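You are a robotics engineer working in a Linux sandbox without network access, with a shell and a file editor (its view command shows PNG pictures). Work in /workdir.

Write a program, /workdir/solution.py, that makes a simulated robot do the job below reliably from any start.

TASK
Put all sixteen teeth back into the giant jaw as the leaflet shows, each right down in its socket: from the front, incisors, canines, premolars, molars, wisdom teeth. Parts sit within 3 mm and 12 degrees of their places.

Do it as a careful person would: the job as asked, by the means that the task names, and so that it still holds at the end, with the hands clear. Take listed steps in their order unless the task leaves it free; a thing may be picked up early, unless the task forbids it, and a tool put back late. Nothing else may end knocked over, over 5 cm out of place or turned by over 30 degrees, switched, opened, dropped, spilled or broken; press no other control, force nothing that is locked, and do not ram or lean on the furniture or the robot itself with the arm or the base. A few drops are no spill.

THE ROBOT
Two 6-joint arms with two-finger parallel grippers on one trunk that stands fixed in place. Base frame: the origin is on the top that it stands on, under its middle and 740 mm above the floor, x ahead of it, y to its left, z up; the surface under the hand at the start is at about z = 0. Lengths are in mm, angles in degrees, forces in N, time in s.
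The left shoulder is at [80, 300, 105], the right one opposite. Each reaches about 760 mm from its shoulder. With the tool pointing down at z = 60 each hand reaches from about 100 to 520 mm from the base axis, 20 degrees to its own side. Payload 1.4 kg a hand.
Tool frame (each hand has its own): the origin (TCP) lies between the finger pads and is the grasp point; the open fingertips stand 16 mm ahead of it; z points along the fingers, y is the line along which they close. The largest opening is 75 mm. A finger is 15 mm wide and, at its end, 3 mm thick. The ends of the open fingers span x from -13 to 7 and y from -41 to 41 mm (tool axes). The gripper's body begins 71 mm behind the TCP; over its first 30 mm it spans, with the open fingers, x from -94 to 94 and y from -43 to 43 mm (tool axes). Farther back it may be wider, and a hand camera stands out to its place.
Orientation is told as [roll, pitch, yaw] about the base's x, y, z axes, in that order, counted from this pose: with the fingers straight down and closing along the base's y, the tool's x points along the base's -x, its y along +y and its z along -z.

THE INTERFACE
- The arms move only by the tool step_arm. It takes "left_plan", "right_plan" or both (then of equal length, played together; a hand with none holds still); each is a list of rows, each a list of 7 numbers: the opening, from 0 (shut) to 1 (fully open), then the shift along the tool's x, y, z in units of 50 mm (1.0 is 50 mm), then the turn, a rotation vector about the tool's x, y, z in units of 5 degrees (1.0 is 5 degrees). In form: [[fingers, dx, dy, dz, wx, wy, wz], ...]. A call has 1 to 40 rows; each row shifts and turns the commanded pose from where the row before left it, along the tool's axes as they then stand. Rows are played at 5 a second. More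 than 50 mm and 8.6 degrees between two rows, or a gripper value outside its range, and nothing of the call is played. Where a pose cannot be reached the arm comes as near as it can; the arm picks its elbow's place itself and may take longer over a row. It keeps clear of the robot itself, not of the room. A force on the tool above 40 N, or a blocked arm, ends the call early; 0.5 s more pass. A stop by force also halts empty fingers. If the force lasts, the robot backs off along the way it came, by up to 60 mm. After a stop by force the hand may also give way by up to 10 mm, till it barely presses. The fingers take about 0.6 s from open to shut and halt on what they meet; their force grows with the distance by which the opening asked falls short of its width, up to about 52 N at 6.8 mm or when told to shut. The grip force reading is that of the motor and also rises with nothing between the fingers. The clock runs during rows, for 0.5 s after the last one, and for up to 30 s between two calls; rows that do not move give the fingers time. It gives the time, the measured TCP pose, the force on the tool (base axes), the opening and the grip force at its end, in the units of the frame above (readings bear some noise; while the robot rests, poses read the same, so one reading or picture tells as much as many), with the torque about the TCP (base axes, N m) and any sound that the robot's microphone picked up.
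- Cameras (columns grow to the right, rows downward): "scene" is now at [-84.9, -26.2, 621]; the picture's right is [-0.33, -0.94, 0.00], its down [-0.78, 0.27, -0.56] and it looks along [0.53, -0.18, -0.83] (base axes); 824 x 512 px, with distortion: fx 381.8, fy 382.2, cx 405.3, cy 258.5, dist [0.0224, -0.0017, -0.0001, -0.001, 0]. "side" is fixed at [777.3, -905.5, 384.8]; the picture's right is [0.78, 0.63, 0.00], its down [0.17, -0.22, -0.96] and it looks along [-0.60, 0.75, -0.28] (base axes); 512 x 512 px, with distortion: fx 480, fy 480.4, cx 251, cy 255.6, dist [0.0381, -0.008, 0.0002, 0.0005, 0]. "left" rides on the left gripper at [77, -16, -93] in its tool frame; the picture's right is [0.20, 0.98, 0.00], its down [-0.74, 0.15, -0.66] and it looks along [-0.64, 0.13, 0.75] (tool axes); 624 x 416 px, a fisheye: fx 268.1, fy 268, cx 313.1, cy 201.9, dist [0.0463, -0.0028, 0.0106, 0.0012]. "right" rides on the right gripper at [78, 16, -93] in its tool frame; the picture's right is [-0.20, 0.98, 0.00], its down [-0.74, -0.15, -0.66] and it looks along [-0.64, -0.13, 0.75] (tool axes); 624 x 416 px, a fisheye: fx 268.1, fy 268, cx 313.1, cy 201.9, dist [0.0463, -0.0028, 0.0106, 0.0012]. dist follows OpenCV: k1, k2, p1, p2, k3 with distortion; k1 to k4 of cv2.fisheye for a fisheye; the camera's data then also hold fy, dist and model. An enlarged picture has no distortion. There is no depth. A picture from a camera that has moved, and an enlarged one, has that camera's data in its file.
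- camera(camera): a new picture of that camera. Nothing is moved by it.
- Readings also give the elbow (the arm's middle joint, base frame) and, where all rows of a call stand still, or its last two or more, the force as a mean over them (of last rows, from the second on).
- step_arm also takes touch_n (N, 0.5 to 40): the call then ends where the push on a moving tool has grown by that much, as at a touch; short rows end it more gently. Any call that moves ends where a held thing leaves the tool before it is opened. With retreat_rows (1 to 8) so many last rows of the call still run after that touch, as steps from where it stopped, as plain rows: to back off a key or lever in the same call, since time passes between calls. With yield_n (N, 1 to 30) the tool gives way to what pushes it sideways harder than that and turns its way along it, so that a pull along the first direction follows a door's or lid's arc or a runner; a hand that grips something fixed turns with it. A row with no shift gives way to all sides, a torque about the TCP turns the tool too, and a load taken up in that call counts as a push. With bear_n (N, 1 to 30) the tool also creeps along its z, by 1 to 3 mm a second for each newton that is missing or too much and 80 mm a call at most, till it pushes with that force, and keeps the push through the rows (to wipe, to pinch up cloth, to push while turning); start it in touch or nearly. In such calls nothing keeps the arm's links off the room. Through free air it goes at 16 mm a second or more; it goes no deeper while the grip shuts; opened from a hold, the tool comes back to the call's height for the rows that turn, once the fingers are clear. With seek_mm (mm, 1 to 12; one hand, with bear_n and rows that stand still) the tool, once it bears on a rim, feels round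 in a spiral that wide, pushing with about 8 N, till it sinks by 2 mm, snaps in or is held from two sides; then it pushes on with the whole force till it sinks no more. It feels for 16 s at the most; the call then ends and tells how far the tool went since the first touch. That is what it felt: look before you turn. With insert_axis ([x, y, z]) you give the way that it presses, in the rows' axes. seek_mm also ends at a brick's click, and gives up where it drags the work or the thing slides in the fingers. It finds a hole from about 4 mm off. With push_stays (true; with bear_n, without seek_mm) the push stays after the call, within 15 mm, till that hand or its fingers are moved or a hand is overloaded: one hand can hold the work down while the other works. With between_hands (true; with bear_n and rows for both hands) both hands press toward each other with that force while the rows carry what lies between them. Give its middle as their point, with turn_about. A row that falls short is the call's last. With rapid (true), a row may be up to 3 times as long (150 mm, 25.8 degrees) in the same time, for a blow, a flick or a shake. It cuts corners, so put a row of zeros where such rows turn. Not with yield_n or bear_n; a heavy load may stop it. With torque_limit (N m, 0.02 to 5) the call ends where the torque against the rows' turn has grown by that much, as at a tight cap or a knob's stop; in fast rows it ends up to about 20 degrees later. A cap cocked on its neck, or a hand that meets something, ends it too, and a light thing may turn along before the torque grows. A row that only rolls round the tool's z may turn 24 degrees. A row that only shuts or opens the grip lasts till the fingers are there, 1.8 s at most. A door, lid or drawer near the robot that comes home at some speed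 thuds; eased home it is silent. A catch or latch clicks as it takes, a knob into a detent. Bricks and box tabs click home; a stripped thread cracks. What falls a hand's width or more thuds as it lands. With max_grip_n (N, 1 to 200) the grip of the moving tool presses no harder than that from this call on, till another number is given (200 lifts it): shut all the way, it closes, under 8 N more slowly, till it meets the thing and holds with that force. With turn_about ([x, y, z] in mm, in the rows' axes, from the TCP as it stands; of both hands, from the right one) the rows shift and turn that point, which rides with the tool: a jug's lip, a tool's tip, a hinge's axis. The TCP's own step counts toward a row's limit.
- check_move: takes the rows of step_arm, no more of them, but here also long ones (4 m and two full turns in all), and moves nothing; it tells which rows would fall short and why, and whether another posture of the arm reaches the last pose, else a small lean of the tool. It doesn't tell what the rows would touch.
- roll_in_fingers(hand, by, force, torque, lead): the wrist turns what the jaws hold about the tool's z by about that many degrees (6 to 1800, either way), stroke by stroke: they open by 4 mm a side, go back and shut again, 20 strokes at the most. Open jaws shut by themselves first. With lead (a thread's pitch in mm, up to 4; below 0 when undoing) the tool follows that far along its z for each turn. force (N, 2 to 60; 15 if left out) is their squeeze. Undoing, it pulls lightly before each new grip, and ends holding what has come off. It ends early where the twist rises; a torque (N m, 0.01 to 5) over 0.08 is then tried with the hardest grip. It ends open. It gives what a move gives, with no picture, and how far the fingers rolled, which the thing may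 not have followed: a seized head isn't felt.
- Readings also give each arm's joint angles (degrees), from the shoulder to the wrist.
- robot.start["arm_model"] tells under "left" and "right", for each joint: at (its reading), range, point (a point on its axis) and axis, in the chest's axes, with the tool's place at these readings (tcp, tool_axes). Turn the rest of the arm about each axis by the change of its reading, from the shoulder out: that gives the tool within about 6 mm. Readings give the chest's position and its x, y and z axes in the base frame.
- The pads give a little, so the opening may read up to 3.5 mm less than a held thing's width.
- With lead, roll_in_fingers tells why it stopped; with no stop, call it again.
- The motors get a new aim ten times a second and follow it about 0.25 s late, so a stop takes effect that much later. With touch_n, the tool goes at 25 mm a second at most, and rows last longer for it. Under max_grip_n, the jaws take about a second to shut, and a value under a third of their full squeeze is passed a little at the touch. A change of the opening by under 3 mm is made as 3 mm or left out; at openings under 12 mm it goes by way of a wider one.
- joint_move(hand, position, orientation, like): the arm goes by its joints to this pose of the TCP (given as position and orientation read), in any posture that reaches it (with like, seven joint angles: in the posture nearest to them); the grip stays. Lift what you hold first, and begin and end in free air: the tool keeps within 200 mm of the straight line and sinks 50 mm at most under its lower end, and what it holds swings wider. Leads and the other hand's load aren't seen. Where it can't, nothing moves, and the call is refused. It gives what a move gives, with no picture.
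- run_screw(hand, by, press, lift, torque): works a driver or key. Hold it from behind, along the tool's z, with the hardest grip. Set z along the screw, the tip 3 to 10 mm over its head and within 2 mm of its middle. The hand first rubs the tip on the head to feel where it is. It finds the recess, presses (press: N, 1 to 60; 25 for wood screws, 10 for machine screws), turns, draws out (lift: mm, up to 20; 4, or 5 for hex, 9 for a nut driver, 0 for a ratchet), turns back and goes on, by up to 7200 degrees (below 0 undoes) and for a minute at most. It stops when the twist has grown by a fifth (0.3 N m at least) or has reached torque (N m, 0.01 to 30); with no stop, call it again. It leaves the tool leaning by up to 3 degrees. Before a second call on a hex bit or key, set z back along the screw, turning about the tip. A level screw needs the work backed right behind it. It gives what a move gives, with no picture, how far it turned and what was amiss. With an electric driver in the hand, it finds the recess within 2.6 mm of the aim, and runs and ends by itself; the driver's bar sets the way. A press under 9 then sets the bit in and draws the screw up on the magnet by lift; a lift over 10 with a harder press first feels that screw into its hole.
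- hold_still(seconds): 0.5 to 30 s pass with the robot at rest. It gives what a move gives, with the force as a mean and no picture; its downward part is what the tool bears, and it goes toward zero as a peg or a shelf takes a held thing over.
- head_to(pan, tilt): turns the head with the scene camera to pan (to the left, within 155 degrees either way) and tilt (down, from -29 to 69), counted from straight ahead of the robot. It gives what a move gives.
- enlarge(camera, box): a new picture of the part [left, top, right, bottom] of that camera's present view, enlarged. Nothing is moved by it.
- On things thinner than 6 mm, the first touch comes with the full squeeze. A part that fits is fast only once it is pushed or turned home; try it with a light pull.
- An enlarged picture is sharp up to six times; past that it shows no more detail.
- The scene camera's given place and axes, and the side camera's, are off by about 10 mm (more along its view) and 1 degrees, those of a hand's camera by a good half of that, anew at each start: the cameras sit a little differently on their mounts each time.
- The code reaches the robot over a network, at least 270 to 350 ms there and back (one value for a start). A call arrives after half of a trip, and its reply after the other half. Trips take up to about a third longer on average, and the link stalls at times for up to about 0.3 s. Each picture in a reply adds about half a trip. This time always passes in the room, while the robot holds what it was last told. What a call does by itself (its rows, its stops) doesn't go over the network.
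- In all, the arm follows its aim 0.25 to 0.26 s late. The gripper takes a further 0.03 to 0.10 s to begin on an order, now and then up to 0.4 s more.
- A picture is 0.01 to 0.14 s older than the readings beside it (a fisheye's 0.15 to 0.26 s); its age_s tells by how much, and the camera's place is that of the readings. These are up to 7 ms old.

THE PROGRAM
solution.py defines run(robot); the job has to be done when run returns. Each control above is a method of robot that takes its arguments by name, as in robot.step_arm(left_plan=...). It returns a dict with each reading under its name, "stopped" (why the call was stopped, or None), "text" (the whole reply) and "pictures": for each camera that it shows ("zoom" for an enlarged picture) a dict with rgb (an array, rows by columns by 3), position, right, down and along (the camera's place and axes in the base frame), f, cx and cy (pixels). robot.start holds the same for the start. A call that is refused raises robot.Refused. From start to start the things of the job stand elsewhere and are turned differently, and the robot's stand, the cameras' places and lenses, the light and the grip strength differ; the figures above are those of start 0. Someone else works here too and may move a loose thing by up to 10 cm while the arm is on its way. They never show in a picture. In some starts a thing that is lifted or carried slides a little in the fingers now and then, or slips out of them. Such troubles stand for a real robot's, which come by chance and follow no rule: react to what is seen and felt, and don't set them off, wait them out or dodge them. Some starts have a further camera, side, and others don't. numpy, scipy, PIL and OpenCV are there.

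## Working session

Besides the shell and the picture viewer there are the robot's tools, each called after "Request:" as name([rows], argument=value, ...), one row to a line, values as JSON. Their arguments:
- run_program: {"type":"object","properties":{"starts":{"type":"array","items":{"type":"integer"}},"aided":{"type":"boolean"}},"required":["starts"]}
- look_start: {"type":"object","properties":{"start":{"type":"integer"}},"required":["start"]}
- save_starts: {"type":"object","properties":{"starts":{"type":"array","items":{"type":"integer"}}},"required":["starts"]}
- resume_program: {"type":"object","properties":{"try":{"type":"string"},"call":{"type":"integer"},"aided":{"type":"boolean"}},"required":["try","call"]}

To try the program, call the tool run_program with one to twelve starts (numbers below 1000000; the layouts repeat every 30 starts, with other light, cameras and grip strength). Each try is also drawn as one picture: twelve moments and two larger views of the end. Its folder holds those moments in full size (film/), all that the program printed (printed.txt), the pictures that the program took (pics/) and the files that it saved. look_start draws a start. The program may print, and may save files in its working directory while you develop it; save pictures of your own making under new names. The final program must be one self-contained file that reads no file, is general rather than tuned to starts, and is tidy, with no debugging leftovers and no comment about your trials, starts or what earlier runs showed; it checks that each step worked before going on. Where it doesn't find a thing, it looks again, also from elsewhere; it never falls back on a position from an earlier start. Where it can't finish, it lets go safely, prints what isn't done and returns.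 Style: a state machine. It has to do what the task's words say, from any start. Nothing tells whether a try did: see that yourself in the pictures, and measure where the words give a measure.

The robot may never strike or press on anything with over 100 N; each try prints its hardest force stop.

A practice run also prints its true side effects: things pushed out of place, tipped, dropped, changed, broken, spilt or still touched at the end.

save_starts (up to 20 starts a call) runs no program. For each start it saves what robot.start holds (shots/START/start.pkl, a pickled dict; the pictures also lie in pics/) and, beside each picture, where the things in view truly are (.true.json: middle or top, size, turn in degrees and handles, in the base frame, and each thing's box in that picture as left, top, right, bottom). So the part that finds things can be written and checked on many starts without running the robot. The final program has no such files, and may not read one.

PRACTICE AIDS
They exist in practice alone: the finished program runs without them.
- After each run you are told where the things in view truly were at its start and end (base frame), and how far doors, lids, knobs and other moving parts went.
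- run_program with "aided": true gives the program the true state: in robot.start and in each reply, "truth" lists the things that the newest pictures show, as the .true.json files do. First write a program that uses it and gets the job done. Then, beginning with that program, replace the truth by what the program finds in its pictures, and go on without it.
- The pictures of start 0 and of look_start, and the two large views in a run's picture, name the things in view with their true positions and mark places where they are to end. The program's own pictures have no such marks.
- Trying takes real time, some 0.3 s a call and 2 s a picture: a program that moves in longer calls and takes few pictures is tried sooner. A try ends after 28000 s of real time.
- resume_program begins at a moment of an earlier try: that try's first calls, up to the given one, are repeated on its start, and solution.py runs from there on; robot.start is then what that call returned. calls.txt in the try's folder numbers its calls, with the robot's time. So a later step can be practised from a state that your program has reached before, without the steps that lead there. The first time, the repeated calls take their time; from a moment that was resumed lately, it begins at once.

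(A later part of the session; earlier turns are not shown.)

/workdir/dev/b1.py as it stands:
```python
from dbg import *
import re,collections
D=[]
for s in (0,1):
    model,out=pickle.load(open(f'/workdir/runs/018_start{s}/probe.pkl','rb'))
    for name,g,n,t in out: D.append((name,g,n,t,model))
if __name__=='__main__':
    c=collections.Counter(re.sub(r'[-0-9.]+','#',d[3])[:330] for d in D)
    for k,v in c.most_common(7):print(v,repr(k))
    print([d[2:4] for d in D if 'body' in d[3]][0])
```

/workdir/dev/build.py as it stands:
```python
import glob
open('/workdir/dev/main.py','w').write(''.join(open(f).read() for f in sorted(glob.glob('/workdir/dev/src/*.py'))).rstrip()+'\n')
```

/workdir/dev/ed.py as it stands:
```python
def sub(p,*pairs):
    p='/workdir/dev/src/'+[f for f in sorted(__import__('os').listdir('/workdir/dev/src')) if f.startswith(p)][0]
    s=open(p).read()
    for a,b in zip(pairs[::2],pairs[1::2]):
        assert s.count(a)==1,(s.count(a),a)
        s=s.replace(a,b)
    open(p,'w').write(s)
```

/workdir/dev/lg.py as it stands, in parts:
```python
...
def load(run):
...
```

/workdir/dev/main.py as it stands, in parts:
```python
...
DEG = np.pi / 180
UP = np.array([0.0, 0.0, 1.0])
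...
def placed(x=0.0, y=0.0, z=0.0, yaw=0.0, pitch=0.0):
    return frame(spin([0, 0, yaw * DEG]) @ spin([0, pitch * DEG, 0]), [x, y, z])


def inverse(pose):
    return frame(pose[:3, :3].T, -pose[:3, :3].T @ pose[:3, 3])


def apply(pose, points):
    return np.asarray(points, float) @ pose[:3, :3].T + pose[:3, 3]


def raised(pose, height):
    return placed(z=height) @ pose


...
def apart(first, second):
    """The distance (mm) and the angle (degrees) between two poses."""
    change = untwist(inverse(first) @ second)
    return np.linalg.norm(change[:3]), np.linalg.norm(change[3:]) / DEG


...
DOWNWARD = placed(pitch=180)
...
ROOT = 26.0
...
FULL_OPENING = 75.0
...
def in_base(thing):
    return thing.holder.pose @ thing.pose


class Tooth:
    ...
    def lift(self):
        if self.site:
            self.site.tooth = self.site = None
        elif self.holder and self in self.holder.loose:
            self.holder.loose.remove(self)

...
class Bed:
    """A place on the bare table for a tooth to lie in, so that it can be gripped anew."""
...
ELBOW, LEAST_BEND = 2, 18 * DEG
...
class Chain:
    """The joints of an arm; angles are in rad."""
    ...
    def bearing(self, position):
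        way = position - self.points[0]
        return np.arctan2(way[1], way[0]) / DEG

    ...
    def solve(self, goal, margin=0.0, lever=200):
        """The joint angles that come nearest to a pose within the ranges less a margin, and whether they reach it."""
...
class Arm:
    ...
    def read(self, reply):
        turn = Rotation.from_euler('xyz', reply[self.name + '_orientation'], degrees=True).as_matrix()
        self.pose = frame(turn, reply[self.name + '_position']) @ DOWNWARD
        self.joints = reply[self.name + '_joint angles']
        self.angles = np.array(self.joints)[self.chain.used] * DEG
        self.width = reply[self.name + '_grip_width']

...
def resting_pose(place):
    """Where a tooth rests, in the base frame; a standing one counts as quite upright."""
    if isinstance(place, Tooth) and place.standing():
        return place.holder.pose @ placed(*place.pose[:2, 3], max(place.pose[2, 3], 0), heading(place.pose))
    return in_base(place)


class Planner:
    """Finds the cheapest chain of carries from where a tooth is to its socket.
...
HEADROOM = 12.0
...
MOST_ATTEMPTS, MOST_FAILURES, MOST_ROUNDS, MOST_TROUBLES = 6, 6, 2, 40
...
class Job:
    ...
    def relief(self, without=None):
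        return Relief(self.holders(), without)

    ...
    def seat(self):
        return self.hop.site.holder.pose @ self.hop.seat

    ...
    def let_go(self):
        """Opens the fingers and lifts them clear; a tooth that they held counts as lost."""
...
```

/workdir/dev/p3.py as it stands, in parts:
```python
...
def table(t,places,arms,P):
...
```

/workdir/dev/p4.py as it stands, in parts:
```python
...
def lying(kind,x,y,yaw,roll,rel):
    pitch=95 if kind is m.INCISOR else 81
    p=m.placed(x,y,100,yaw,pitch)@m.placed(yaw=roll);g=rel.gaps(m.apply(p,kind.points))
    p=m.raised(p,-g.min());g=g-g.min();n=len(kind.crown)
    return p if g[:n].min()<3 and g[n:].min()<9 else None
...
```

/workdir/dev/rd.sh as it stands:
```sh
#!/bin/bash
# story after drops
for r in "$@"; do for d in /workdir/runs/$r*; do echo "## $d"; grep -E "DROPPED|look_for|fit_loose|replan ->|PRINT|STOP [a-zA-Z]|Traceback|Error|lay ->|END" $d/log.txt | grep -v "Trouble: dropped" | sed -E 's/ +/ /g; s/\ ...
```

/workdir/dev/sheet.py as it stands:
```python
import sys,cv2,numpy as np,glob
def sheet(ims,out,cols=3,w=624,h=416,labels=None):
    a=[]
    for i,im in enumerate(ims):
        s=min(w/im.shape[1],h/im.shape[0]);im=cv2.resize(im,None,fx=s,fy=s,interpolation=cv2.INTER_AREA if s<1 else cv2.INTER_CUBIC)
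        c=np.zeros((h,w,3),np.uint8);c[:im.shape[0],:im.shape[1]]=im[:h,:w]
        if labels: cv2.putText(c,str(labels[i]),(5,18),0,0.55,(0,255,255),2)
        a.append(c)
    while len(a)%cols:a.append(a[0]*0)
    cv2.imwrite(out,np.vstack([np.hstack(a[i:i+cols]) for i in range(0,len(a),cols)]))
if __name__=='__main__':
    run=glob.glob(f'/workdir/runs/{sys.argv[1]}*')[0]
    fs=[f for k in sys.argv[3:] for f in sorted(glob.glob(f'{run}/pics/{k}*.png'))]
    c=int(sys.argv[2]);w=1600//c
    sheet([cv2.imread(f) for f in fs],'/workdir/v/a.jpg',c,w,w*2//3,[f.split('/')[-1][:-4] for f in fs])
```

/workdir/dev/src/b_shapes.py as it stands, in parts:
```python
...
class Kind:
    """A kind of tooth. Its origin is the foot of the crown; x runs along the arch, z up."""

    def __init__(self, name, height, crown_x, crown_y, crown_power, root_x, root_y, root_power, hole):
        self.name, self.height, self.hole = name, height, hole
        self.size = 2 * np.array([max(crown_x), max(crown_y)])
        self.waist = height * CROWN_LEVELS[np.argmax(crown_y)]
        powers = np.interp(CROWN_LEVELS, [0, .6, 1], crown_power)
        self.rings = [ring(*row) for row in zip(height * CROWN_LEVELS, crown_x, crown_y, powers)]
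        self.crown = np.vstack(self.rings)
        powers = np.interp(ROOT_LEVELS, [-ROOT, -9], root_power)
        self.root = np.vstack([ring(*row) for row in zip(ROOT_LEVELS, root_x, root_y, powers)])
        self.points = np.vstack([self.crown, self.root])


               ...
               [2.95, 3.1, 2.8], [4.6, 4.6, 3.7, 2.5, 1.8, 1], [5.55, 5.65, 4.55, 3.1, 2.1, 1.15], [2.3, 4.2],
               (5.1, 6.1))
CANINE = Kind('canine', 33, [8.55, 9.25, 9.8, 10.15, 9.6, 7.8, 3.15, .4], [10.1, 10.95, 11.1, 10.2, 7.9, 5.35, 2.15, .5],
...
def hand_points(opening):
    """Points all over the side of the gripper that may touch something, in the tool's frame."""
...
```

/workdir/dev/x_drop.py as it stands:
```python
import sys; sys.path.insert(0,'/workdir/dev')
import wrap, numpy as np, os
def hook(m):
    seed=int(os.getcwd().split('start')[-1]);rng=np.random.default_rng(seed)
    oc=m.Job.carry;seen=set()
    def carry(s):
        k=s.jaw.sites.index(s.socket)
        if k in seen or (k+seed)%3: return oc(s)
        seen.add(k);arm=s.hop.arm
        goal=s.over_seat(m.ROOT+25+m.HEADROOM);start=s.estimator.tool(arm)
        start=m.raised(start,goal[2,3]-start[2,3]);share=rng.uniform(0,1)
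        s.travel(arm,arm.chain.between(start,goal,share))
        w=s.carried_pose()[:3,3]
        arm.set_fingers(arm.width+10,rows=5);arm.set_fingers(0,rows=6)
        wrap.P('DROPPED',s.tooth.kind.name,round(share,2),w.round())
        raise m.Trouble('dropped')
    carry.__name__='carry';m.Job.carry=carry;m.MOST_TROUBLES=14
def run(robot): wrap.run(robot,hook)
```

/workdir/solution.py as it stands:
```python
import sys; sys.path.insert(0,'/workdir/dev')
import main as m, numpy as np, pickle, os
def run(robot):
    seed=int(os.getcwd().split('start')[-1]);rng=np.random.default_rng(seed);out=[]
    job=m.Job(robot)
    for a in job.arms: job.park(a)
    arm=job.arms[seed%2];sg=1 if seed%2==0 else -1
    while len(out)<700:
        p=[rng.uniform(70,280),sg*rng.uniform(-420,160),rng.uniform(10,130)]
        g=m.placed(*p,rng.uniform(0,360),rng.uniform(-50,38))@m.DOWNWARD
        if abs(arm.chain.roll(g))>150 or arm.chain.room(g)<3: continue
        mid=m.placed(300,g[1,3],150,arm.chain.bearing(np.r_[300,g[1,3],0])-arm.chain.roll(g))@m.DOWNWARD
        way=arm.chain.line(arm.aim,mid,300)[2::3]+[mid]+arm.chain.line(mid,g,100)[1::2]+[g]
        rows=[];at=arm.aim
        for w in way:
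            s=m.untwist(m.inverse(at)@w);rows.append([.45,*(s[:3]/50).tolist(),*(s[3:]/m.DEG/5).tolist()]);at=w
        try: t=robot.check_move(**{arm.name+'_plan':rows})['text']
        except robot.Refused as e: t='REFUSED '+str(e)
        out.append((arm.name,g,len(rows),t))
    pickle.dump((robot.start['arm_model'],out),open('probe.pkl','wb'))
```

View /workdir/v/a.jpg

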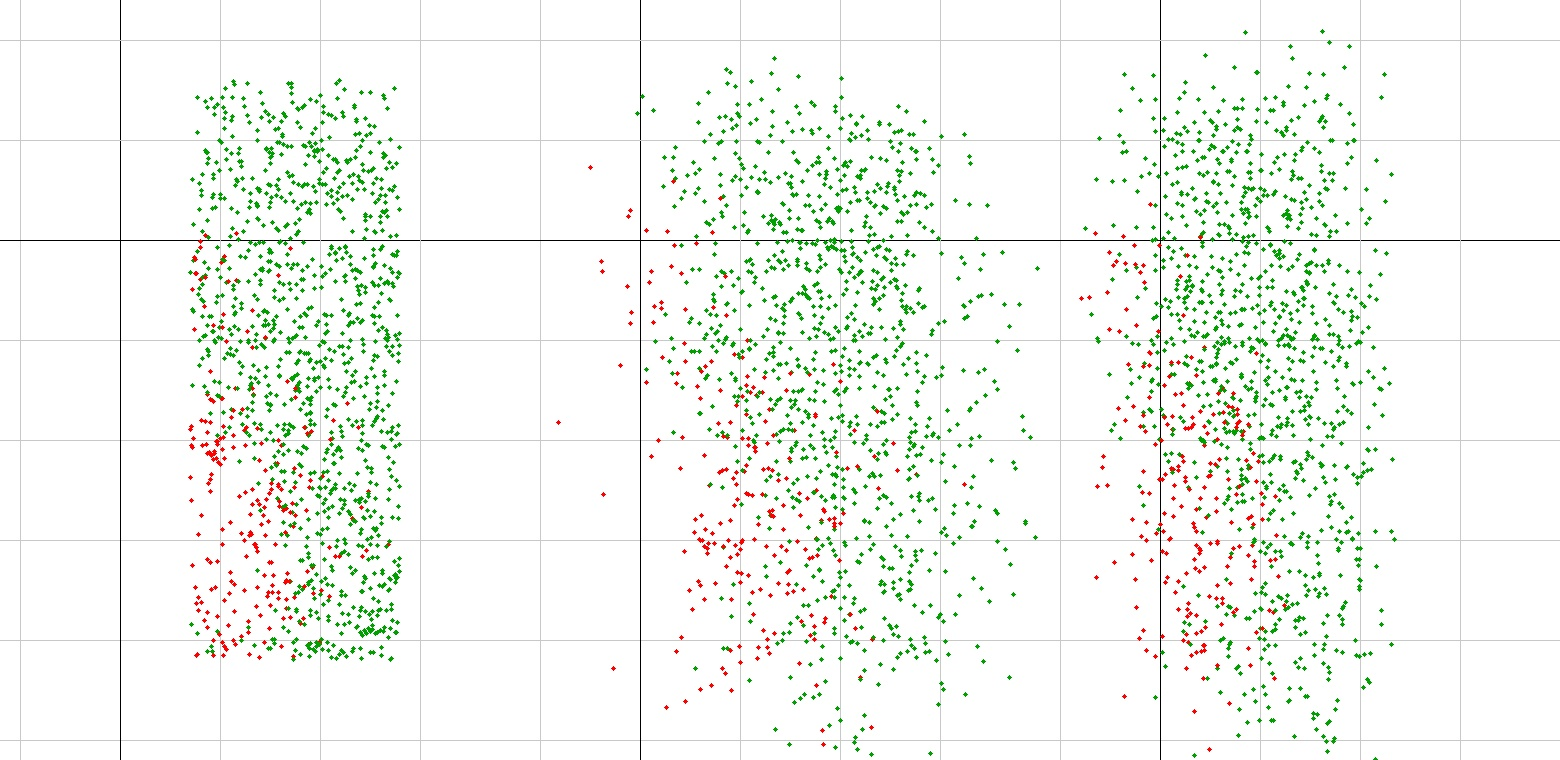

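```bash
cd /workdir/dev; cat > b3.py <<'EOF'
from dbg import *
X,Y=pickle.load(open('body.pkl','rb'))
H=m.hand_points(34)[::3]
def seg(P,a,b):
    t=np.clip((P-a)@(b-a)/((b-a)@(b-a)),0,1);return np.linalg.norm(P-a-t[:,None]*(b-a),axis=1).min()
F=[]
for name,g,pts,q in X:
    s=np.array([1,1 if name=='right' else -1,1]);h=m.apply(g,H);w=np.vstack([pts[3],pts[4]])
    fore=np.linspace(pts[2],pts[3],8)
    F.append([np.linalg.norm((h-pts[0])[:,:2],axis=1).min(),seg(h,pts[1],pts[2]),seg(h,pts[0]*[1,1,0],pts[1]),np.linalg.norm((w-pts[0])[:,:2],axis=1).min(),seg(w,pts[1],pts[2]),np.linalg.norm((g[:3,3]-pts[0])[:2]),
      *[np.linalg.norm(np.vstack([fore,w])[:,:2]-[x,0],axis=1).min() for x in(0,-50,-100)],np.linalg.norm(h[:,:2]-[-50,0],axis=1).min(),180-q[2]/m.DEG,seg(h,pts[2],pts[3])])
F=np.array(F);names='hand-axis hand-upper hand-base wrist-axis wrist-upper tcp-axis arm-mast0 arm-mast50 arm-mast100 hand-mast elbow hand-fore'.split()
left=np.ones(len(Y),bool)
for step in range(4):
    best=max(((Y[left&(F[:,k]<t)].sum()-0.7*(~Y[left&(F[:,k]<t)]).sum(),k,t) for k in range(F.shape[1]) for t in np.unique(F[:,k].round())))
    _,k,t=best;sel=left&(F[:,k]<t);print(names[k],t,'blocked',Y[sel].sum(),'free',(~Y[sel]).sum());left&=~sel
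print('missed',Y[left].sum())
for i in np.where(left&Y)[0][:14]:print(X[i][1][:3,3].round(),F[i].round(),(X[i][3]/m.DEG).round())
EOF
python b3.py
```

```text
hand-base 67.0 blocked 181 free 61
arm-mast100 139.0 blocked 20 free 10
tcp-axis 115.0 blocked 6 free 7
arm-mast0 41.0 blocked 1 free 0
missed 24
[ 158. -201.   24.] [ 98.  80.  80. 134. 173. 140. 183. 219. 260. 181.  30. 139.] [ 70. -29. 150.  59.  95. -84.]
[  87. -154.   47.] [103.  85.  85. 155. 201. 148. 176. 216. 260. 142.  39. 139.] [ 68. -25. 141.  62.  94.  67.]
[ 124. -190.   38.] [ 88.  76.  76. 150. 192. 127. 164. 202. 244. 162.  36. 140.] [ 74. -26. 144.  61.  89. -48.]
[ 202. -236.   13.] [106.  88.  88. 160. 164. 156. 184. 223. 266. 217.  27. 133.] [ 67. -15. 153.  50. 114. -70.]
[ 144. -403.   43.] [ 89.  70.  70. 132. 186. 133. 196. 204. 224. 403.  35. 140.] [-64. -31. 145.  65.  94.  84.]
[81. -2. 50.] [259. 230. 245. 296. 249. 299.  57. 107. 157.  44.  67. 139.] [ 91.   8. 113.  60.  83. -96.]
[116.   6.  28.] [273. 242. 254. 308. 248. 311.  73. 122. 172.  72.  66. 140.] [ 88.  12. 114.  54.  90. -90.]
[ 113. -195.   56.] [ 87.  77.  77. 168. 202. 117. 120. 151. 191. 143.  40. 139.] [ 90. -21. 140.  69.  98. -44.]
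[ 142. -204.   15.] [106.  92.  94. 233. 203. 126.  98. 140. 186. 143.  40. 136.] [ 87.   5. 140.  61. 109. -33.]
[ 166. -368.   72.] [ 85.  79.  79. 135. 185. 126. 305. 310. 315. 326.  37. 137.] [  6. -31. 143.  73. 103. -68.]
[ 93. 162.  23.] [ 99.  82.  82. 158. 185. 142. 111. 134. 169. 114.  33. 139.] [ 98. -21. 147.  57.  95. -66.]
[175. 157.  40.] [121. 105. 104. 173. 185. 184. 115. 150. 191. 143.  33. 132.] [ 88. -16. 147.  54. 116. -78.]
[129. 393.  39.] [ 80.  69.  70. 170. 175. 115. 258. 276. 301. 400.  32. 135.] [-101.  -16.  148.   65.   71.   47.]
[211. 200.  30.] [109.  98.  96. 156. 171. 181. 170. 209. 252. 196.  29. 133.] [ 71. -19. 151.  50. 115. -85.]
```

```bash
cd /workdir/dev; cat > b4.py <<'EOF'
from dbg import *
from scipy.optimize import minimize
X,Y=pickle.load(open('body.pkl','rb'))
G=np.array([x[1] for x in X]);P=np.array([x[2] for x in X])
def seg(p,a,b):
    d=b-a;t=np.clip(((p-a[:,None])*d[:,None]).sum(-1)/(d*d).sum(-1)[:,None],0,1);return np.linalg.norm(p-a[:,None]-t[...,None]*d[:,None],axis=-1)
S=np.array([[0,0,10],[-30,0,-25],[-70,0,-70],[70,0,-85],[0,0,-85],[0,0,-130],[0,0,-175.]])
hp=np.einsum('nij,kj->nki',G[:,:3,:3],S)+G[:,None,:3,3]
fore=np.linspace(P[:,2],P[:,3],8).transpose(1,0,2)
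def clear(v):
    r=v[:7];base=P[:,0]*[1,1,0]
    a=(seg(hp,base,base+[0,0,v[7]])-r-60).min(1);b=(seg(hp,P[:,1],P[:,2])-r-v[8]).min(1)
    c=np.minimum((np.linalg.norm(hp[...,:2]-[v[9],0],axis=-1)-r).min(1),np.linalg.norm(fore[...,:2]-[v[9],0],axis=-1).min(1)-v[11])-v[10]
    return np.c_[a,b,c]
def loss(v): return np.logaddexp(0,np.where(Y,1,-1)*clear(v).min(1)/5).sum()
v=minimize(loss,np.r_[30,35,30,30,60,50,50,100,40,-80,70,45.],method='Powell').x
c=clear(v);k=c.min(1);print(v.round(),loss(v));print('wrong',(Y&(k>0)).sum(),(~Y&(k<0)).sum(),'which',np.bincount(c.argmin(1)[Y]))
print('blocked top',np.sort(k[Y])[-14:].round(),'free low',np.sort(k[~Y])[:24].round())
EOF
python b4.py
```

```text
[-409.   79.   97.   44.   66.   23.   59.   45.   12.  -81.   40. -145.] 181.415120921359
wrong 36 30 which [181  26  25]
blocked top [ 9. 10. 10. 10. 15. 15. 16. 17. 18. 20. 24. 25. 33. 35.] free low [-38. -19. -19. -19. -17. -17. -17. -14. -14. -13. -13. -11. -11. -11. -11. -10. -10.  -8.  -7.  -6.  -6.  -5.  -5.  -4.]
```

```bash
cd /workdir/dev; python - <<'EOF'
from ed import sub
sub('e','''    def room(self, pose):
        """How many degrees the tightest joint has left at this pose."""
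        angles, reached = self.solve(pose, margin=-5)
        return np.minimum(angles - self.low, self.high - angles).min() / DEG if reached else -5
''','''    def room(self, pose):
        """How many degrees the tightest joint has left at this pose."""
        angles, reached = self.solve(pose, margin=-5)
        return np.minimum(angles - self.low, self.high - angles).min() / DEG if reached else -5

    def body_gap(self, pose):
        """About how far the hand is from the arm's own foot, and the forearm from the robot's trunk."""
        links = self.links(self.solve(pose)[0])
        elbow, *wrist = (apply(link, point) for link, point in zip(links[ELBOW:], self.points[ELBOW:]))
        forearm = np.vstack([np.linspace(elbow, wrist[0], 8), *wrist])
        hand = apply(pose, hand_points(FULL_OPENING / 2)) - self.points[0]
        hand[:, 2] = np.maximum(hand[:, 2] - FOOT_HEIGHT, 0)
        return min(np.linalg.norm(hand, axis=1).min() - FOOT_RADIUS,
                   np.linalg.norm(forearm[:, :2] - TRUNK_MIDDLE, axis=1).min() - TRUNK_RADIUS)
''','LARGEST_OFFSET = ','FOOT_RADIUS, FOOT_HEIGHT = 60.0, 40.0\nTRUNK_MIDDLE, TRUNK_RADIUS = (-100, 0), 152.0\nLARGEST_OFFSET = ')
sub('b','def hand_points(opening):','@functools.lru_cache(maxsize=256)\ndef hand_points(opening):')
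sub('a','import itertools\n','import functools\nimport itertools\n')
sub('b','''        self.points = np.vstack([self.crown, self.root])
''','''        self.points = np.vstack([self.crown, self.root])
        self.lying = max(range(70, 111), key=lambda pitch: apply(lying_pose(pitch), self.points - 6 * UP)[:, 2].min())
''','''class Kind:''','''def lying_pose(pitch):
    """A tooth on its cheek side, tipped so far from upright."""
    return placed(pitch=pitch) @ placed(yaw=90)


class Kind:''')
sub('d','''    LYING = 82

    def __init__(self, holder, spot, yaw):
        self.holder, self.spot = holder, placed(*spot, yaw)
        self.pose = self.spot @ placed(z=11, pitch=self.LYING)
''','''    def __init__(self, holder, spot, kind):
        self.holder, self.spot = holder, spot
        self.pose = self.resting(kind, lying_pose(kind.lying))

    def resting(self, kind, attitude):
        return raised(self.spot @ attitude, -apply(attitude, kind.points)[:, 2].min())
''','''        pose = self.spot @ placed(pitch=np.clip(self.LYING, lean - 30, lean + 30)) @ placed(yaw=-turn)
        return [(0.0, raised(pose, self.spot[2, 3] - apply(pose, kind.points)[:, 2].min()))]
''','''        return [(0.0, self.resting(kind, placed(pitch=np.clip(kind.lying, lean - 30, lean + 30)) @ placed(yaw=-turn)))]
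''')
sub('g','Bed(holder, spot, yaw) for yaw','Bed(holder, placed(*spot, yaw), self.kind) for yaw',
'''        hand = apply(tool, hand_points(opening))
        short = max(0.5 - self.relief.gap(hand), 0)
        if short > drop or min(np.linalg.norm((hand - other.chain.points[0])[:, :2], axis=1).min() for other in self.arms) < 70:
            return np.inf
        reading = self.estimator.reading(arm, tool)
        room = min(arm.chain.room(reading), arm.chain.room(raised(reading, ROOT + 8)))
        return 0.15 * max(10 - room, 0) + 0.15 * short if room > (3 if drop else 4) else np.inf
''','''        short = max(0.5 - self.relief.gap(apply(tool, hand_points(opening))), 0)
        if short > drop:
            return np.inf
        reading = self.estimator.reading(arm, tool)
        room, gap = min(arm.chain.room(reading), arm.chain.room(raised(reading, ROOT + 8))), arm.chain.body_gap(reading)
        if room < (3 if drop else 4) or gap < 0:
            return np.inf
        failures = sum(other is arm and near(tool, pose, 25, 20) for other, pose in self.failed)
        return 0.15 * (max(10 - room, 0) + max(35 - gap, 0) + short) + 3 * failures
''','def __init__(self, estimator, arms, tooth, socket):\n        self.estimator, self.arms, self.kind = estimator, arms, tooth.kind',
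'def __init__(self, estimator, arms, tooth, socket, failed=()):\n        self.estimator, self.arms, self.kind, self.failed = estimator, arms, tooth.kind, failed',
'''    the last.
''','''    the last. It keeps away from the poses listed in failed, each with its arm.
''')
sub('a','''def spread(''','''def near(first, second, shift, turn):
    return bool(np.all(np.less(apart(first, second), (shift, turn))))


def spread(''')
sub('e','if np.any(np.greater(apart(holder.surveyed, pose), (4, 2))):','if not near(holder.surveyed, pose, 4, 2):')
sub('h','if np.any(np.greater(apart(inverse(self.held), self.hop.grip), (6, 10))):','if not near(inverse(self.held), self.hop.grip, 6, 10):',
'self.lost, self.failed_at, self.attempts = {}, [], Counter()','self.lost, self.attempts = {}, Counter()\n        self.failed_sites, self.failed_poses = [], []',
'self.hop, self.failed_at = None, []','self.hop, self.failed_sites = None, []',
'for site in self.failed_at if self.failed_at.count(site) > 1','for site in self.failed_sites if self.failed_sites.count(site) > 1',
'''            self.failed_at.append(self.hop.site)
            if len(self.failed_at) < MOST_FAILURES:''','''            self.failed_sites.append(self.hop.site)
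            self.failed_poses.append((self.hop.arm, self.seat() @ self.hop.grip))
            if len(self.failed_sites) < MOST_FAILURES:''',
'''        if self.hop:
            self.let_go()
        return self.choose if''','''        if self.hop:
            if self.held is None:
                self.failed_poses.append((self.hop.arm, resting_pose(self.tooth) @ self.hop.grip))
            self.let_go()
        return self.choose if''',
'Planner(self.estimator, self.arms, tooth, socket).first_hop','self.planner(tooth, socket).first_hop',
'Planner(self.estimator, self.arms, self.tooth, self.socket).end','self.planner(self.tooth, self.socket).end',
'''    def lose(self''','''    def planner(self, tooth, socket):
        return Planner(self.estimator, self.arms, tooth, socket, self.failed_poses)

    def lose(self''',
'''        """Takes the open hand to where its camera looks down on a spot, short of the leaflet."""
        arm.opening, relief = FULL_OPENING, self.relief()
        for back in range(0, 300, 15):
            pose = placed(spot[0] - back, spot[1], 125, arm.chain.bearing(spot) + swing, -10) @ DOWNWARD
            if relief.gap(apply(pose, hand_points(FULL_OPENING))) > HEADROOM:
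                break
''','''        """Takes the open hand to where its camera looks down on a spot, clear of the leaflet and the robot."""
        arm.opening, relief = FULL_OPENING, self.relief()
        for ahead in sorted(range(-300, 150, 15), key=abs):
            pose = placed(spot[0] + ahead, spot[1], 125, arm.chain.bearing(spot) + swing, -10) @ DOWNWARD
            if relief.gap(apply(pose, hand_points(FULL_OPENING))) > HEADROOM and arm.chain.body_gap(pose) > 35:
                break
''','''with the nearer hand; tells whether the tooth lies or stands there."""
        arm = min(self.arms, key=lambda arm: np.linalg.norm(spot - arm.chain.points[0]))''','''with the handier arm; tells whether the tooth lies or stands there."""
        arm = min(self.arms, key=lambda arm: abs(np.linalg.norm(spot - arm.chain.points[0]) - 300))''')
EOF
python build.py; python -c "
import main as m;print([k.lying for k in m.KINDS])
import pickle,numpy as np
from b1 import D
X,Y=pickle.load(open('body.pkl','rb'));ch={d[0]:m.Chain(d[4][d[0]],m.placed(0,0,105)) for d in D[::700]}
g=np.array([ch[x[0]].body_gap(x[1]) for x in X])
for a,b in((-999,0),(0,10),(10,20),(20,35),(35,60),(60,999)):s=(g>=a)&(g<b);print(a,b,Y[s].sum(),'of',s.sum())
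"; python p2.py 3; cat p4.py
```

```text
[90, 88, 81, 80, 80]
-999 0 170 of 218
0 10 25 of 56
10 20 18 of 62
20 35 12 of 122
35 60 7 of 186
60 999 0 of 702
r10:1.0 r15:1.1 r10:1.0 r15:1.2 r10:1.0 r10:1.0 r10:1.0 r10:1.0 r10:1.0 *l10:2.1 r10:1.0 r10:1.0 r10:1.0 r10:1.0 *l10:2.1 r10:1.0 r15:1.1 r25:1.9 9
r10:1.0 l15:1.2 r10:1.0 l15:1.2 r10:1.0 r10:1.0 r10:1.0 r10:1.0 r10:1.0 *l10:2.1 r10:1.0 r10:1.0 r10:1.0 r10:1.0 l15:2.1 r15:1.1 r25:1.9 8
r10:1.0 r15:1.3 r10:1.0 l15:1.3 r10:1.0 r10:1.0 r10:1.0 r10:1.0 r10:1.0 *l10:2.1 r10:1.0 r10:1.0 r10:1.0 r10:1.0 *l10:2.1 r10:1.0 r15:1.1 r25:1.9 10
from p2 import *
rng=np.random.default_rng(int(sys.argv[1]));ok=0;N=int(sys.argv[2])
def lying(kind,x,y,yaw,roll,rel):
    pitch=95 if kind is m.INCISOR else 81
    p=m.placed(x,y,100,yaw,pitch)@m.placed(yaw=roll);g=rel.gaps(m.apply(p,kind.points))
    p=m.raised(p,-g.min());g=g-g.min();n=len(kind.crown)
    return p if g[:n].min()<3 and g[n:].min()<9 else None
for trial in range(N):
    W=arms,jaw,racks,est=world();k=rng.integers(16)
    for socket in jaw.sites[:k+1]:
        t=min([t for r in racks for t in r.teeth() if t.kind is socket.kind],key=lambda t:m.apart(m.in_base(t),m.in_base(socket))[0]);t.put(socket,socket.pose)
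    t.lift();rel=m.Relief([jaw]+racks);p=None
    while p is None:
        x,y=rng.uniform(170,380),rng.uniform(-450,130);yaw=rng.uniform(-180,180);roll=rng.choice([0,90]);p=lying(t.kind,x,y,yaw,roll,rel)
        if np.hypot(x-80,y+300)<100:p=None
    h=m.nearest([jaw]+racks,p[:3,3]);t.leave_loose(h,m.inverse(h.pose)@p);t0=time.time();out=[]
    for hop in range(5):
        c,h=m.Planner(est,arms,t,socket).first_hop(t)
        if not h:out.append('FAIL');break
        tool=m.in_base(t)@h.grip;end=h.site.holder.pose@h.seat
        out.append(f"{h.arm.name[0]} c{c:.1f} a{180-m.tilt(h.grip):.0f} pick{180-m.tilt(tool):.0f} put{180-m.tilt(end@h.grip):.0f}/{m.tilt(end):.0f} {'root ' if m.apply(h.grip,[0,0,10.5])[2]<0 else ''}->{'bed' if isinstance(h.site,m.Bed) else 'socket' if h.site is socket else 'hole'}")
        if isinstance(h.site,m.Bed):
            e=m.in_base(h.site);p=lying(t.kind,*e[:2,3],m.heading(e),roll,rel);t.leave_loose(h.site.holder,m.inverse(h.site.holder.pose)@p)
        else:t.put(h.site,h.site.pose)
        if h.site is socket:ok+=1;break
    print(t.kind.name[:3],f'({x:.0f},{y:.0f}) yaw {yaw:.0f} roll {roll}',' | '.join(o for o in out if ' a10 ' not in o),f'{time.time()-t0:.0f}s',flush=True)
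print(ok,'of',N)
```

```bash
cd /workdir/dev; python - <<'EOF'
from ed import sub
sub('b','''        self.lying = max(range(70, 111), key=lambda pitch: apply(lying_pose(pitch), self.points - 6 * UP)[:, 2].min())
''','','''def lying_pose(pitch):
    """A tooth on its cheek side, tipped so far from upright."""
    return placed(pitch=pitch) @ placed(yaw=90)


''','','root_power, hole):\n        self.name, self.height, self.hole = name, height, hole','root_power, hole, lying=81):\n        self.name, self.height, self.hole, self.lying = name, height, hole, lying',
'(5.1, 6.1))','(5.1, 6.1), lying=99)',
'''x runs along the arch, z up."""''','''x runs along the arch, z up.

    Crown and root are given by their half sizes and squareness at several levels. hole holds the
    half sizes of its socket, and lying is how far from upright it rests on a table.
    """''')
sub('d','lying_pose(kind.lying)','placed(pitch=kind.lying) @ placed(yaw=90)')
s=open('p4.py').read()
s=s.replace("pitch=95 if kind is m.INCISOR else 81","pitch=(99 if roll else 86) if kind is m.INCISOR else 81").replace("def lying(","def loose(t,h,p): t.lift();t.holder,t.pose=h,p;h.loose.append(t)\ndef lying(").replace("t.leave_loose(","loose(t,").replace("e=m.in_base(h.site);","e=h.site.holder.pose@h.site.spot;").replace("g[n:].min()<9","g[n:].min()<13")
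open('p4.py','w').write(s)
EOF
python build.py; (python p4.py 1 14 > o1.txt &  python p4.py 2 14 > o2.txt; wait); cat o1.txt o2.txt | cut -c1-190
```

```text
pre (235,-204) yaw 118 roll 0 r c4.3 a53 pick28 put44/9 ->hole 1s
pre (285,-434) yaw 91 roll 90 r c2.4 a53 pick28 put53/0 ->hole 0s
pre (198,-216) yaw -107 roll 0 r c7.5 a51 pick30 put42/9 ->hole 2s
pre (328,-287) yaw -5 roll 0 FAIL 1s
inc (372,-30) yaw 15 roll 90 FAIL 1s
wis (204,113) yaw 6 roll 0 r c3.9 a81 pick0 put0/81 ->bed | r c4.5 a53 pick28 put44/9 ->hole | r c1.1 a15 pick15 put15/0 ->socket 7s
can (301,0) yaw 41 roll 0 l c3.8 a81 pick0 put0/81 ->bed | l c3.4 a53 pick28 put44/9 ->hole 6s
mol (178,-143) yaw -15 roll 90 r c4.3 a81 pick0 put0/81 ->bed | r c3.0 a53 pick28 put53/0 ->hole 6s
can (305,45) yaw 33 roll 0 l c4.1 a66 pick15 put48/18 ->hole 1s
mol (346,-154) yaw 4 roll 0 r c4.2 a96 pick15 put15/81 ->bed | r c3.5 a53 pick28 put44/9 ->hole 6s
wis (201,25) yaw 66 roll 90 l c5.2 a51 pick30 put51/0 ->hole | r c1.1 a15 pick15 put15/0 ->socket 2s
mol (210,15) yaw -111 roll 90 r c5.7 a51 pick33 put51/0 ->hole 1s
pre (350,50) yaw 136 roll 0 l c4.1 a66 pick15 put15/81 ->bed | r c3.5 a53 pick28 put44/9 ->hole 5s
can (228,-446) yaw 52 roll 0 r c5.0 a81 pick0 put0/81 root ->bed | l c3.4 a53 pick28 put44/9 ->hole 5s
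12 of 14
mol (296,-27) yaw -112 roll 90 r c7.4 a66 pick21 put48/18 ->hole | r c1.2 a5 pick5 put5/0 ->socket 1s
inc (228,-69) yaw 22 roll 0 FAIL 1s
inc (373,-54) yaw -39 roll 90 r c5.4 a114 pick15 put15/99 ->bed | r c4.3 a71 pick28 put53/18 ->hole 5s
inc (333,-265) yaw 153 roll 0 r c7.1 a56 pick33 put47/9 ->socket 1s
pre (356,-56) yaw 126 roll 0 r c4.3 a53 pick28 put44/9 ->hole 1s
pre (351,-196) yaw 141 roll 0 r c6.0 a66 pick15 put48/18 ->socket 2s
pre (344,-161) yaw 69 roll 90 r c5.7 a66 pick15 put48/18 ->hole 1s
can (280,-325) yaw -144 roll 90 r c2.4 a53 pick28 put53/0 ->hole 1s
inc (317,-185) yaw 143 roll 0 r c6.0 a71 pick15 put53/18 ->socket 1s
mol (251,115) yaw 33 roll 0 l c3.3 a53 pick28 put44/9 ->hole 2s
mol (256,-336) yaw -118 roll 0 r c3.2 a53 pick28 put44/9 ->hole 1s
inc (300,-158) yaw 157 roll 90 r c4.7 a84 pick15 put15/99 ->bed | l c3.6 a64 pick35 put55/9 ->hole | r c1.1 a15 pick15 put15/0 ->socket 4s
mol (291,-92) yaw 2 roll 90 r c4.5 a81 pick0 put0/81 ->bed | r c3.0 a53 pick28 put53/0 ->hole 6s
wis (218,-50) yaw 20 roll 0 l c5.4 a51 pick30 put42/9 ->hole | r c1.9 a25 pick25 put25/0 ->socket 2s
13 of 14
```

```bash
cd /workdir/dev; cp x_drop.py ../solution.py; sed -i 's/grep -v "Trouble: dropped"/grep -v -E "Trouble: dropped|fit_loose.*q 0.[6-9]"/; s/STOP \[a-zA-Z\]|/STOP [a-zA-Z]|check -> .*TRUE.*tilt [1-9][0-9]|/' rd.sh; cat rd.sh | tail -1 | cut -c1-260
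```

```text
for r in "$@"; do for d in /workdir/runs/$r*; do echo "## $d"; grep -E "DROPPED|look_for|fit_loose|replan ->|PRINT|STOP [a-zA-Z]|check -> .*TRUE.*tilt [1-9][0-9]|Traceback|Error|lay ->|END" $d/log.txt | grep -v -E "Trouble: dropped|fit_loose.*q 0.[6-9]" | sed 
```

Request:
run_program(starts=[0,1], aided=true)

```text
start 0: the program ran to its end; ended at 1623 s after 870 calls; force stops 0; side effects: none; picture: runs/019_start0/film.png
truly, at the start (base frame, mm): premolar tooth middle [287.0, 196.0, 32.0], turned -90.0 degrees; incisor tooth middle [287.0, 140.0, 34.0], turned -90.0 degrees; molar tooth middle [287.0, 84.0, 31.0], turned -90.0 degrees; canine tooth middle [287.0, 28.0, 37.0], turned -90.0 degrees; molar tooth middle [353.0, 196.0, 31.0], turned -90.0 degrees; wisdom tooth middle [353.0, 140.0, 30.0], turned -90.0 degrees; incisor tooth middle [353.0, 84.0, 34.0], turned -90.0 degrees; premolar tooth middle [353.0, 28.0, 32.0], turned -90.0 degrees; incisor tooth middle [287.0, -348.0, 34.0], turned -90.0 degrees; molar tooth middle [287.0, -404.0, 31.0], turned -90.0 degrees; premolar tooth middle [287.0, -460.0, 32.0], turned -90.0 degrees; incisor tooth middle [287.0, -516.0, 34.0], turned -90.0 degrees; wisdom tooth middle [353.0, -348.0, 30.0], turned -90.0 degrees; premolar tooth middle [353.0, -404.0, 32.0], turned -90.0 degrees; canine tooth middle [353.0, -460.0, 37.0], turned -90.0 degrees; molar tooth middle [353.0, -516.0, 31.0], turned -90.0 degrees
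truly, at the end (base frame, mm): premolar tooth middle [281.0, -91.0, 46.0], turned -159.0 degrees; incisor tooth middle [228.0, -189.0, 48.0], turned -65.0 degrees; molar tooth middle [309.0, -82.0, 45.0], turned -162.0 degrees; canine tooth middle [240.0, -115.0, 51.0], turned -137.0 degrees; molar tooth middle [343.0, -72.0, 45.0], turned -165.0 degrees; wisdom tooth middle [337.0, -28.0, 10.0], turned 67.0 degrees; incisor tooth middle [280.0, -8.0, 9.0], turned 100.0 degrees; premolar tooth middle [258.0, -102.0, 46.0], turned -152.0 degrees; incisor tooth middle [222.0, -150.0, 48.0], turned 79.0 degrees; molar tooth middle [308.0, -239.0, 45.0], turned -14.0 degrees; premolar tooth middle [258.0, -219.0, 46.0], turned -33.0 degrees; incisor tooth middle [223.0, -170.0, 48.0], turned -84.0 degrees; wisdom tooth middle [376.0, -254.0, 44.0], turned -7.0 degrees; premolar tooth middle [280.0, -229.0, 46.0], turned -21.0 degrees; canine tooth middle [240.0, -205.0, 51.0], turned -44.0 degrees; molar tooth middle [343.0, -248.0, 45.0], turned 169.0 degrees
[48] Trouble: dropped
[53] Trouble: the right arm was stopped on its way: it found no way there; nothing moved
[74] Trouble: the fingers did not get round the incisor
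[92] Trouble: the right arm was stopped on its way: right hand out of reach, approached as far 
[108] Trouble: the right arm was stopped on its way: right hand out of reach, approached as far 
13 notes; real 1348s

start 1: the program ran to its end; ended at 1209 s after 641 calls; force stops 0; side effects: none; picture: runs/019_start1/film.png
truly, at the start (base frame, mm): premolar tooth middle [287.0, 196.0, 32.0], turned -90.0 degrees; incisor tooth middle [287.0, 140.0, 34.0], turned -90.0 degrees; molar tooth middle [287.0, 84.0, 31.0], turned -90.0 degrees; canine tooth middle [287.0, 28.0, 37.0], turned -90.0 degrees; molar tooth middle [353.0, 196.0, 31.0], turned -90.0 degrees; wisdom tooth middle [353.0, 140.0, 30.0], turned -90.0 degrees; incisor tooth middle [353.0, 84.0, 34.0], turned -90.0 degrees; premolar tooth middle [353.0, 28.0, 32.0], turned -90.0 degrees; incisor tooth middle [287.0, -348.0, 34.0], turned -90.0 degrees; molar tooth middle [287.0, -404.0, 31.0], turned -90.0 degrees; premolar tooth middle [287.0, -460.0, 32.0], turned -90.0 degrees; incisor tooth middle [287.0, -516.0, 34.0], turned -90.0 degrees; wisdom tooth middle [353.0, -348.0, 30.0], turned -90.0 degrees; premolar tooth middle [353.0, -404.0, 32.0], turned -90.0 degrees; canine tooth middle [353.0, -460.0, 37.0], turned -90.0 degrees; molar tooth middle [353.0, -516.0, 31.0], turned -90.0 degrees
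truly, at the end (base frame, mm): premolar tooth middle [280.0, -91.0, 46.0], turned -157.0 degrees; incisor tooth middle [223.0, -150.0, 48.0], turned -97.0 degrees; molar tooth middle [378.0, -109.0, 31.0], turned -34.0 degrees; canine tooth middle [307.0, -25.0, 11.0], turned -113.0 degrees; molar tooth middle [309.0, -81.0, 45.0], turned -163.0 degrees; wisdom tooth middle [376.0, -67.0, 44.0], turned -172.0 degrees; incisor tooth middle [228.0, -131.0, 48.0], turned -114.0 degrees; premolar tooth middle [259.0, -101.0, 46.0], turned -152.0 degrees; incisor tooth middle [223.0, -170.0, 48.0], turned -83.0 degrees; molar tooth middle [309.0, -239.0, 45.0], turned -16.0 degrees; premolar tooth middle [259.0, -219.0, 46.0], turned -28.0 degrees; incisor tooth middle [227.0, -189.0, 48.0], turned -66.0 degrees; wisdom tooth middle [323.0, -291.0, 11.0], turned -171.0 degrees; premolar tooth middle [281.0, -229.0, 46.0], turned 158.0 degrees; canine tooth middle [240.0, -206.0, 51.0], turned -44.0 degrees; molar tooth middle [343.0, -247.0, 45.0], turned -11.0 degrees
[108] Trouble: dropped
[253] Trouble: dropped
[336] Trouble: dropped
[499] Trouble: dropped
[602] Trouble: dropped
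6 notes; real 964s
```

```bash
cd /workdir/dev; W=150 ./rd.sh 019 | sed 's/right hand out of reach.*/OOR/; s/ F \[.*STOP/ STOP/'
```

```text
## /workdir/runs/019_start0
48 DROPPED incisor 0.64 [ 241. -234. 107.]
52 look_for incisor [ 241. -235. 108.] 0 True [ 193.9 -335.4 8.9] tilt 86 loose TRUE incis [200.0, -335.0, 7.0] yaw -170.0 tilt 86
53 play r 28 pos [ 186.7 -333.9 58.1] lag [ 4.8 11. 10.8] STOP OOR
53 PRINT Trouble: the right arm was stopped on its way: it found no way there; nothing moved
73 play r 3 pos [ 188.4 -345.6 31.3] lag [-0.1 -1.3 11.9] STOP OOR
74 play r 3 pos [ 188.4 -345.6 31.3] lag [-0.2 -0.3 7.1] STOP OOR
74 PRINT Trouble: the fingers did not get round the incisor
76 play r 10 pos [ 187.6 -344.8 34.6] lag [ -0.7 0.6 -31.7] STOP OOR
77 play r 28 pos [ 187.6 -344.8 34.6] lag [ 17.6 245.2 -115.4] STOP OOR
89 look_for incisor [ 197. -335. 8.] 0 True [ 195.1 -335. 7.7] tilt 88 loose TRUE incis [200.0, -335.0, 7.0] yaw -170.0 tilt 86
90 play r 23 pos [ 187.5 -343.1 59.6] lag [ 2.9 1.8 12.5] STOP OOR
92 play r 2 pos [ 184. -345.1 52.1] lag [-0.6 -0.2 5. ] STOP OOR
92 PRINT Trouble: the right arm was stopped on its way: OOR
106 play r 24 pos [ 183.8 -345.2 52.2] lag [-0.8 -0.3 5.1] STOP OOR
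108 play r 2 pos [ 184.2 -345.4 51.4] lag [-0.4 -0.5 4.3] STOP OOR
108 PRINT Trouble: the right arm was stopped on its way: OOR
122 play r 24 pos [ 183.9 -345.3 52. ] lag [-0.7 -0.4 4.9] STOP OOR
124 play r 2 pos [ 183.5 -344.5 51.6] lag [-1.1 0.4 4.5] STOP OOR
124 PRINT Trouble: the right arm was stopped on its way: OOR
198 play r 4 pos [ 182.9 -344.7 51.8] lag [-2.2 -0.4 12.7] STOP OOR
199 play r 4 pos [ 182.9 -344.7 51.7] lag [-0.8 -0.6 8.5] STOP OOR
201 play r 4 pos [ 182.9 -344.6 51.7] lag [-0.3 -0.2 9.5] STOP OOR
202 play r 3 pos [ 182.9 -344.6 51.7] lag [-0.5 -0.3 7.5] STOP OOR
202 PRINT Trouble: the fingers did not get round the incisor
208 look_for incisor [ 197. -335. 8.] 0 True [ 195.7 -335.1 7.8] tilt 88 loose TRUE incis [200.0, -335.0, 7.0] yaw -170.0 tilt 86
220 replan -> carry 1.6s incisor [ 195. -336. 8.] -> Bed [190. -0. 9.] slant 99 right turn 1 lean 88
229 lay -> choose 0.1s 
231 look_for incisor [190. 0. 14.] 0 True [187.4 2.3 8.1] tilt 86 loose TRUE incis [189.0, 0.0, 7.0] yaw 96.0 tilt 86
245 replan -> carry 0.9s incisor [190. -2. 10.] -> Site [ 221. -149. 48.] slant 18 right turn 5 lean 72
261 play r 3 pos [ 220.2 -153.6 66.7] lag [-5. -1.1 12.5] STOP stopped in row 3 (right hand): the force on the tool cha
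315 DROPPED incisor 0.27 [319. 26. 109.]
320 look_for incisor [320. 25. 109.] 0 False
339 fit_loose [344. -9. 8.] 510 q 0.55 2.5s
339 look_for incisor [346. -11. 8.] -45 True [331.7 -15.3 10.1] tilt 99 loose TRUE incis [334.0, -17.0, 9.0] yaw 121.0 tilt 99
412 DROPPED premolar 0.04 [ 281. -448. 108.]
416 look_for premolar [ 280. -448. 111.] 0 True [ 351.1 -382.3 41.3] tilt 81 loose TRUE premo [356.0, -381.0, 43.0] yaw 114.0 tilt 80
447 play r 14 pos [287.8 196.2 109.5] lag [ 3.9 -0.5 21. ] STOP OOR
463 DROPPED premolar 0.02 [288. 195. 107.]
468 look_for premolar [289. 196. 115.] 0 True [287.1 198.1 33.6] tilt 0 site TRUE premo [286.0, 196.0, 32.0] yaw -96.0 tilt 0
574 DROPPED molar 0.81 [ 342. -299. 109.]
578 look_for molar [ 341. -298. 109.] 0 False
597 look_for molar [ 338. -297. 7.] -45 False
599 look_for molar [ 338. -297. 7.] 45 False
601 look_for molar [ 341. -298. 109.] -45 False
603 look_for molar [ 341. -298. 109.] 45 False
605 look_for molar [ 390. -300. 0.] 0 False
607 look_for molar [ 390. -160. 0.] 0 False
609 look_for molar [ 390. -440. 0.] 0 False
611 fit_loose [ 340. -297. 7.] 310 q 0.59 2.9s
611 look_for molar [ 190. -300. 0.] 0 True [ 341. -299.5 24.1] tilt 1 loose TRUE molar [345.0, -299.0, 24.0] yaw -27.0 tilt 0
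622 replan -> carry 0.0s molar [ 342. -300. 27.] -> Site [ 283. -404. 33.] slant 0 right turn 104 lean 6
770 DROPPED wisdom tooth 0.91 [370. -44. 108.]
774 fit_loose [287. -5. 9.] 1557 q 0.25 3.2s
774 fit_loose [344. -30. 8.] 847 q 0.53 3.2s
774 look_for wisdom tooth [369. -47. 109.] 0 True [332.5 -28.2 12.4] tilt 74 loose TRUE wisdo [337.0, -28.0, 10.0] yaw 67.0 tilt 74
791 replan -> carry 0.1s premolar [ 350. -381. 41.] -> Site [ 282. -459. 33.] slant 9 right turn -174 lean 53
860 play r 3 pos [ 280. -228.1 66.6] lag [-0.8 1.1 9.6] STOP stopped in row 2 (right hand): the force on the tool change
869 PRINT Not done: incisor, wisdom tooth
869 END real 1348
## /workdir/runs/019_start1
108 DROPPED incisor 0.51 [ 259. -346. 108.]
113 look_for incisor [ 259. -346. 108.] 0 True [ 179.5 -394.7 7.7] tilt 85 loose TRUE incis [182.0, -395.0, 7.0] yaw -144.0 tilt 86
125 replan -> carry 1.0s incisor [ 179. -393. 10.] -> Site [ 284. -347. 33.] slant 9 right turn 5 lean 53
253 DROPPED canine 0.95 [ 239. -102. 107.]
257 fit_loose [315. -22. 8.] 293 q 0.56 2.8s
257 look_for canine [ 238. -104. 107.] 0 True [299.7 -21.1 11.7] tilt 98 loose TRUE canin [307.0, -25.0, 11.0] yaw -113.0 tilt 98
336 DROPPED premolar 0.14 [ 342. -377. 105.]
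340 look_for premolar [ 341. -375. 106.] 0 True [ 353.8 -465.4 40.9] tilt 85 loose TRUE premo [358.0, -469.0, 42.0] yaw -48.0 tilt 83
352 replan -> carry 0.7s premolar [ 353. -464. 41.] -> Bed [190. -0. 12.] slant 81 right turn -177 lean 86
359 lay -> choose 0.1s 
362 look_for premolar [190. 0. 11.] 0 True [189.2 -0.8 11. ] tilt 80 loose TRUE premo [199.0, -7.0, 9.0] yaw -72.0 tilt 80
378 replan -> carry 0.1s premolar [189. -3. 14.] -> Site [ 350. -399. 32.] slant 9 right turn 5 lean 53
499 DROPPED molar 0.95 [304. -64. 108.]
503 look_for molar [303. -66. 110.] 0 False
522 fit_loose [357. -84. 52.] 250 q 0.29 3.1s
522 look_for molar [309. -22. 29.] -45 False
524 fit_loose [383. -93. 17.] 1408 q 0.56 3.0s
524 look_for molar [309. -22. 29.] 45 True [ 375.7 -105.6 21.5] tilt 47 loose TRUE molar [378.0, -109.0, 31.0] yaw -34.0 tilt 51
602 DROPPED wisdom tooth 0.31 [ 359. -315. 103.]
606 look_for wisdom tooth [ 359. -314. 106.] 0 True [ 316.6 -287.5 10.1] tilt 77 loose TRUE wisdo [323.0, -291.0, 11.0] yaw -171.0 tilt 76
641 PRINT Not done: canine, molar, wisdom tooth
641 END real 964
```

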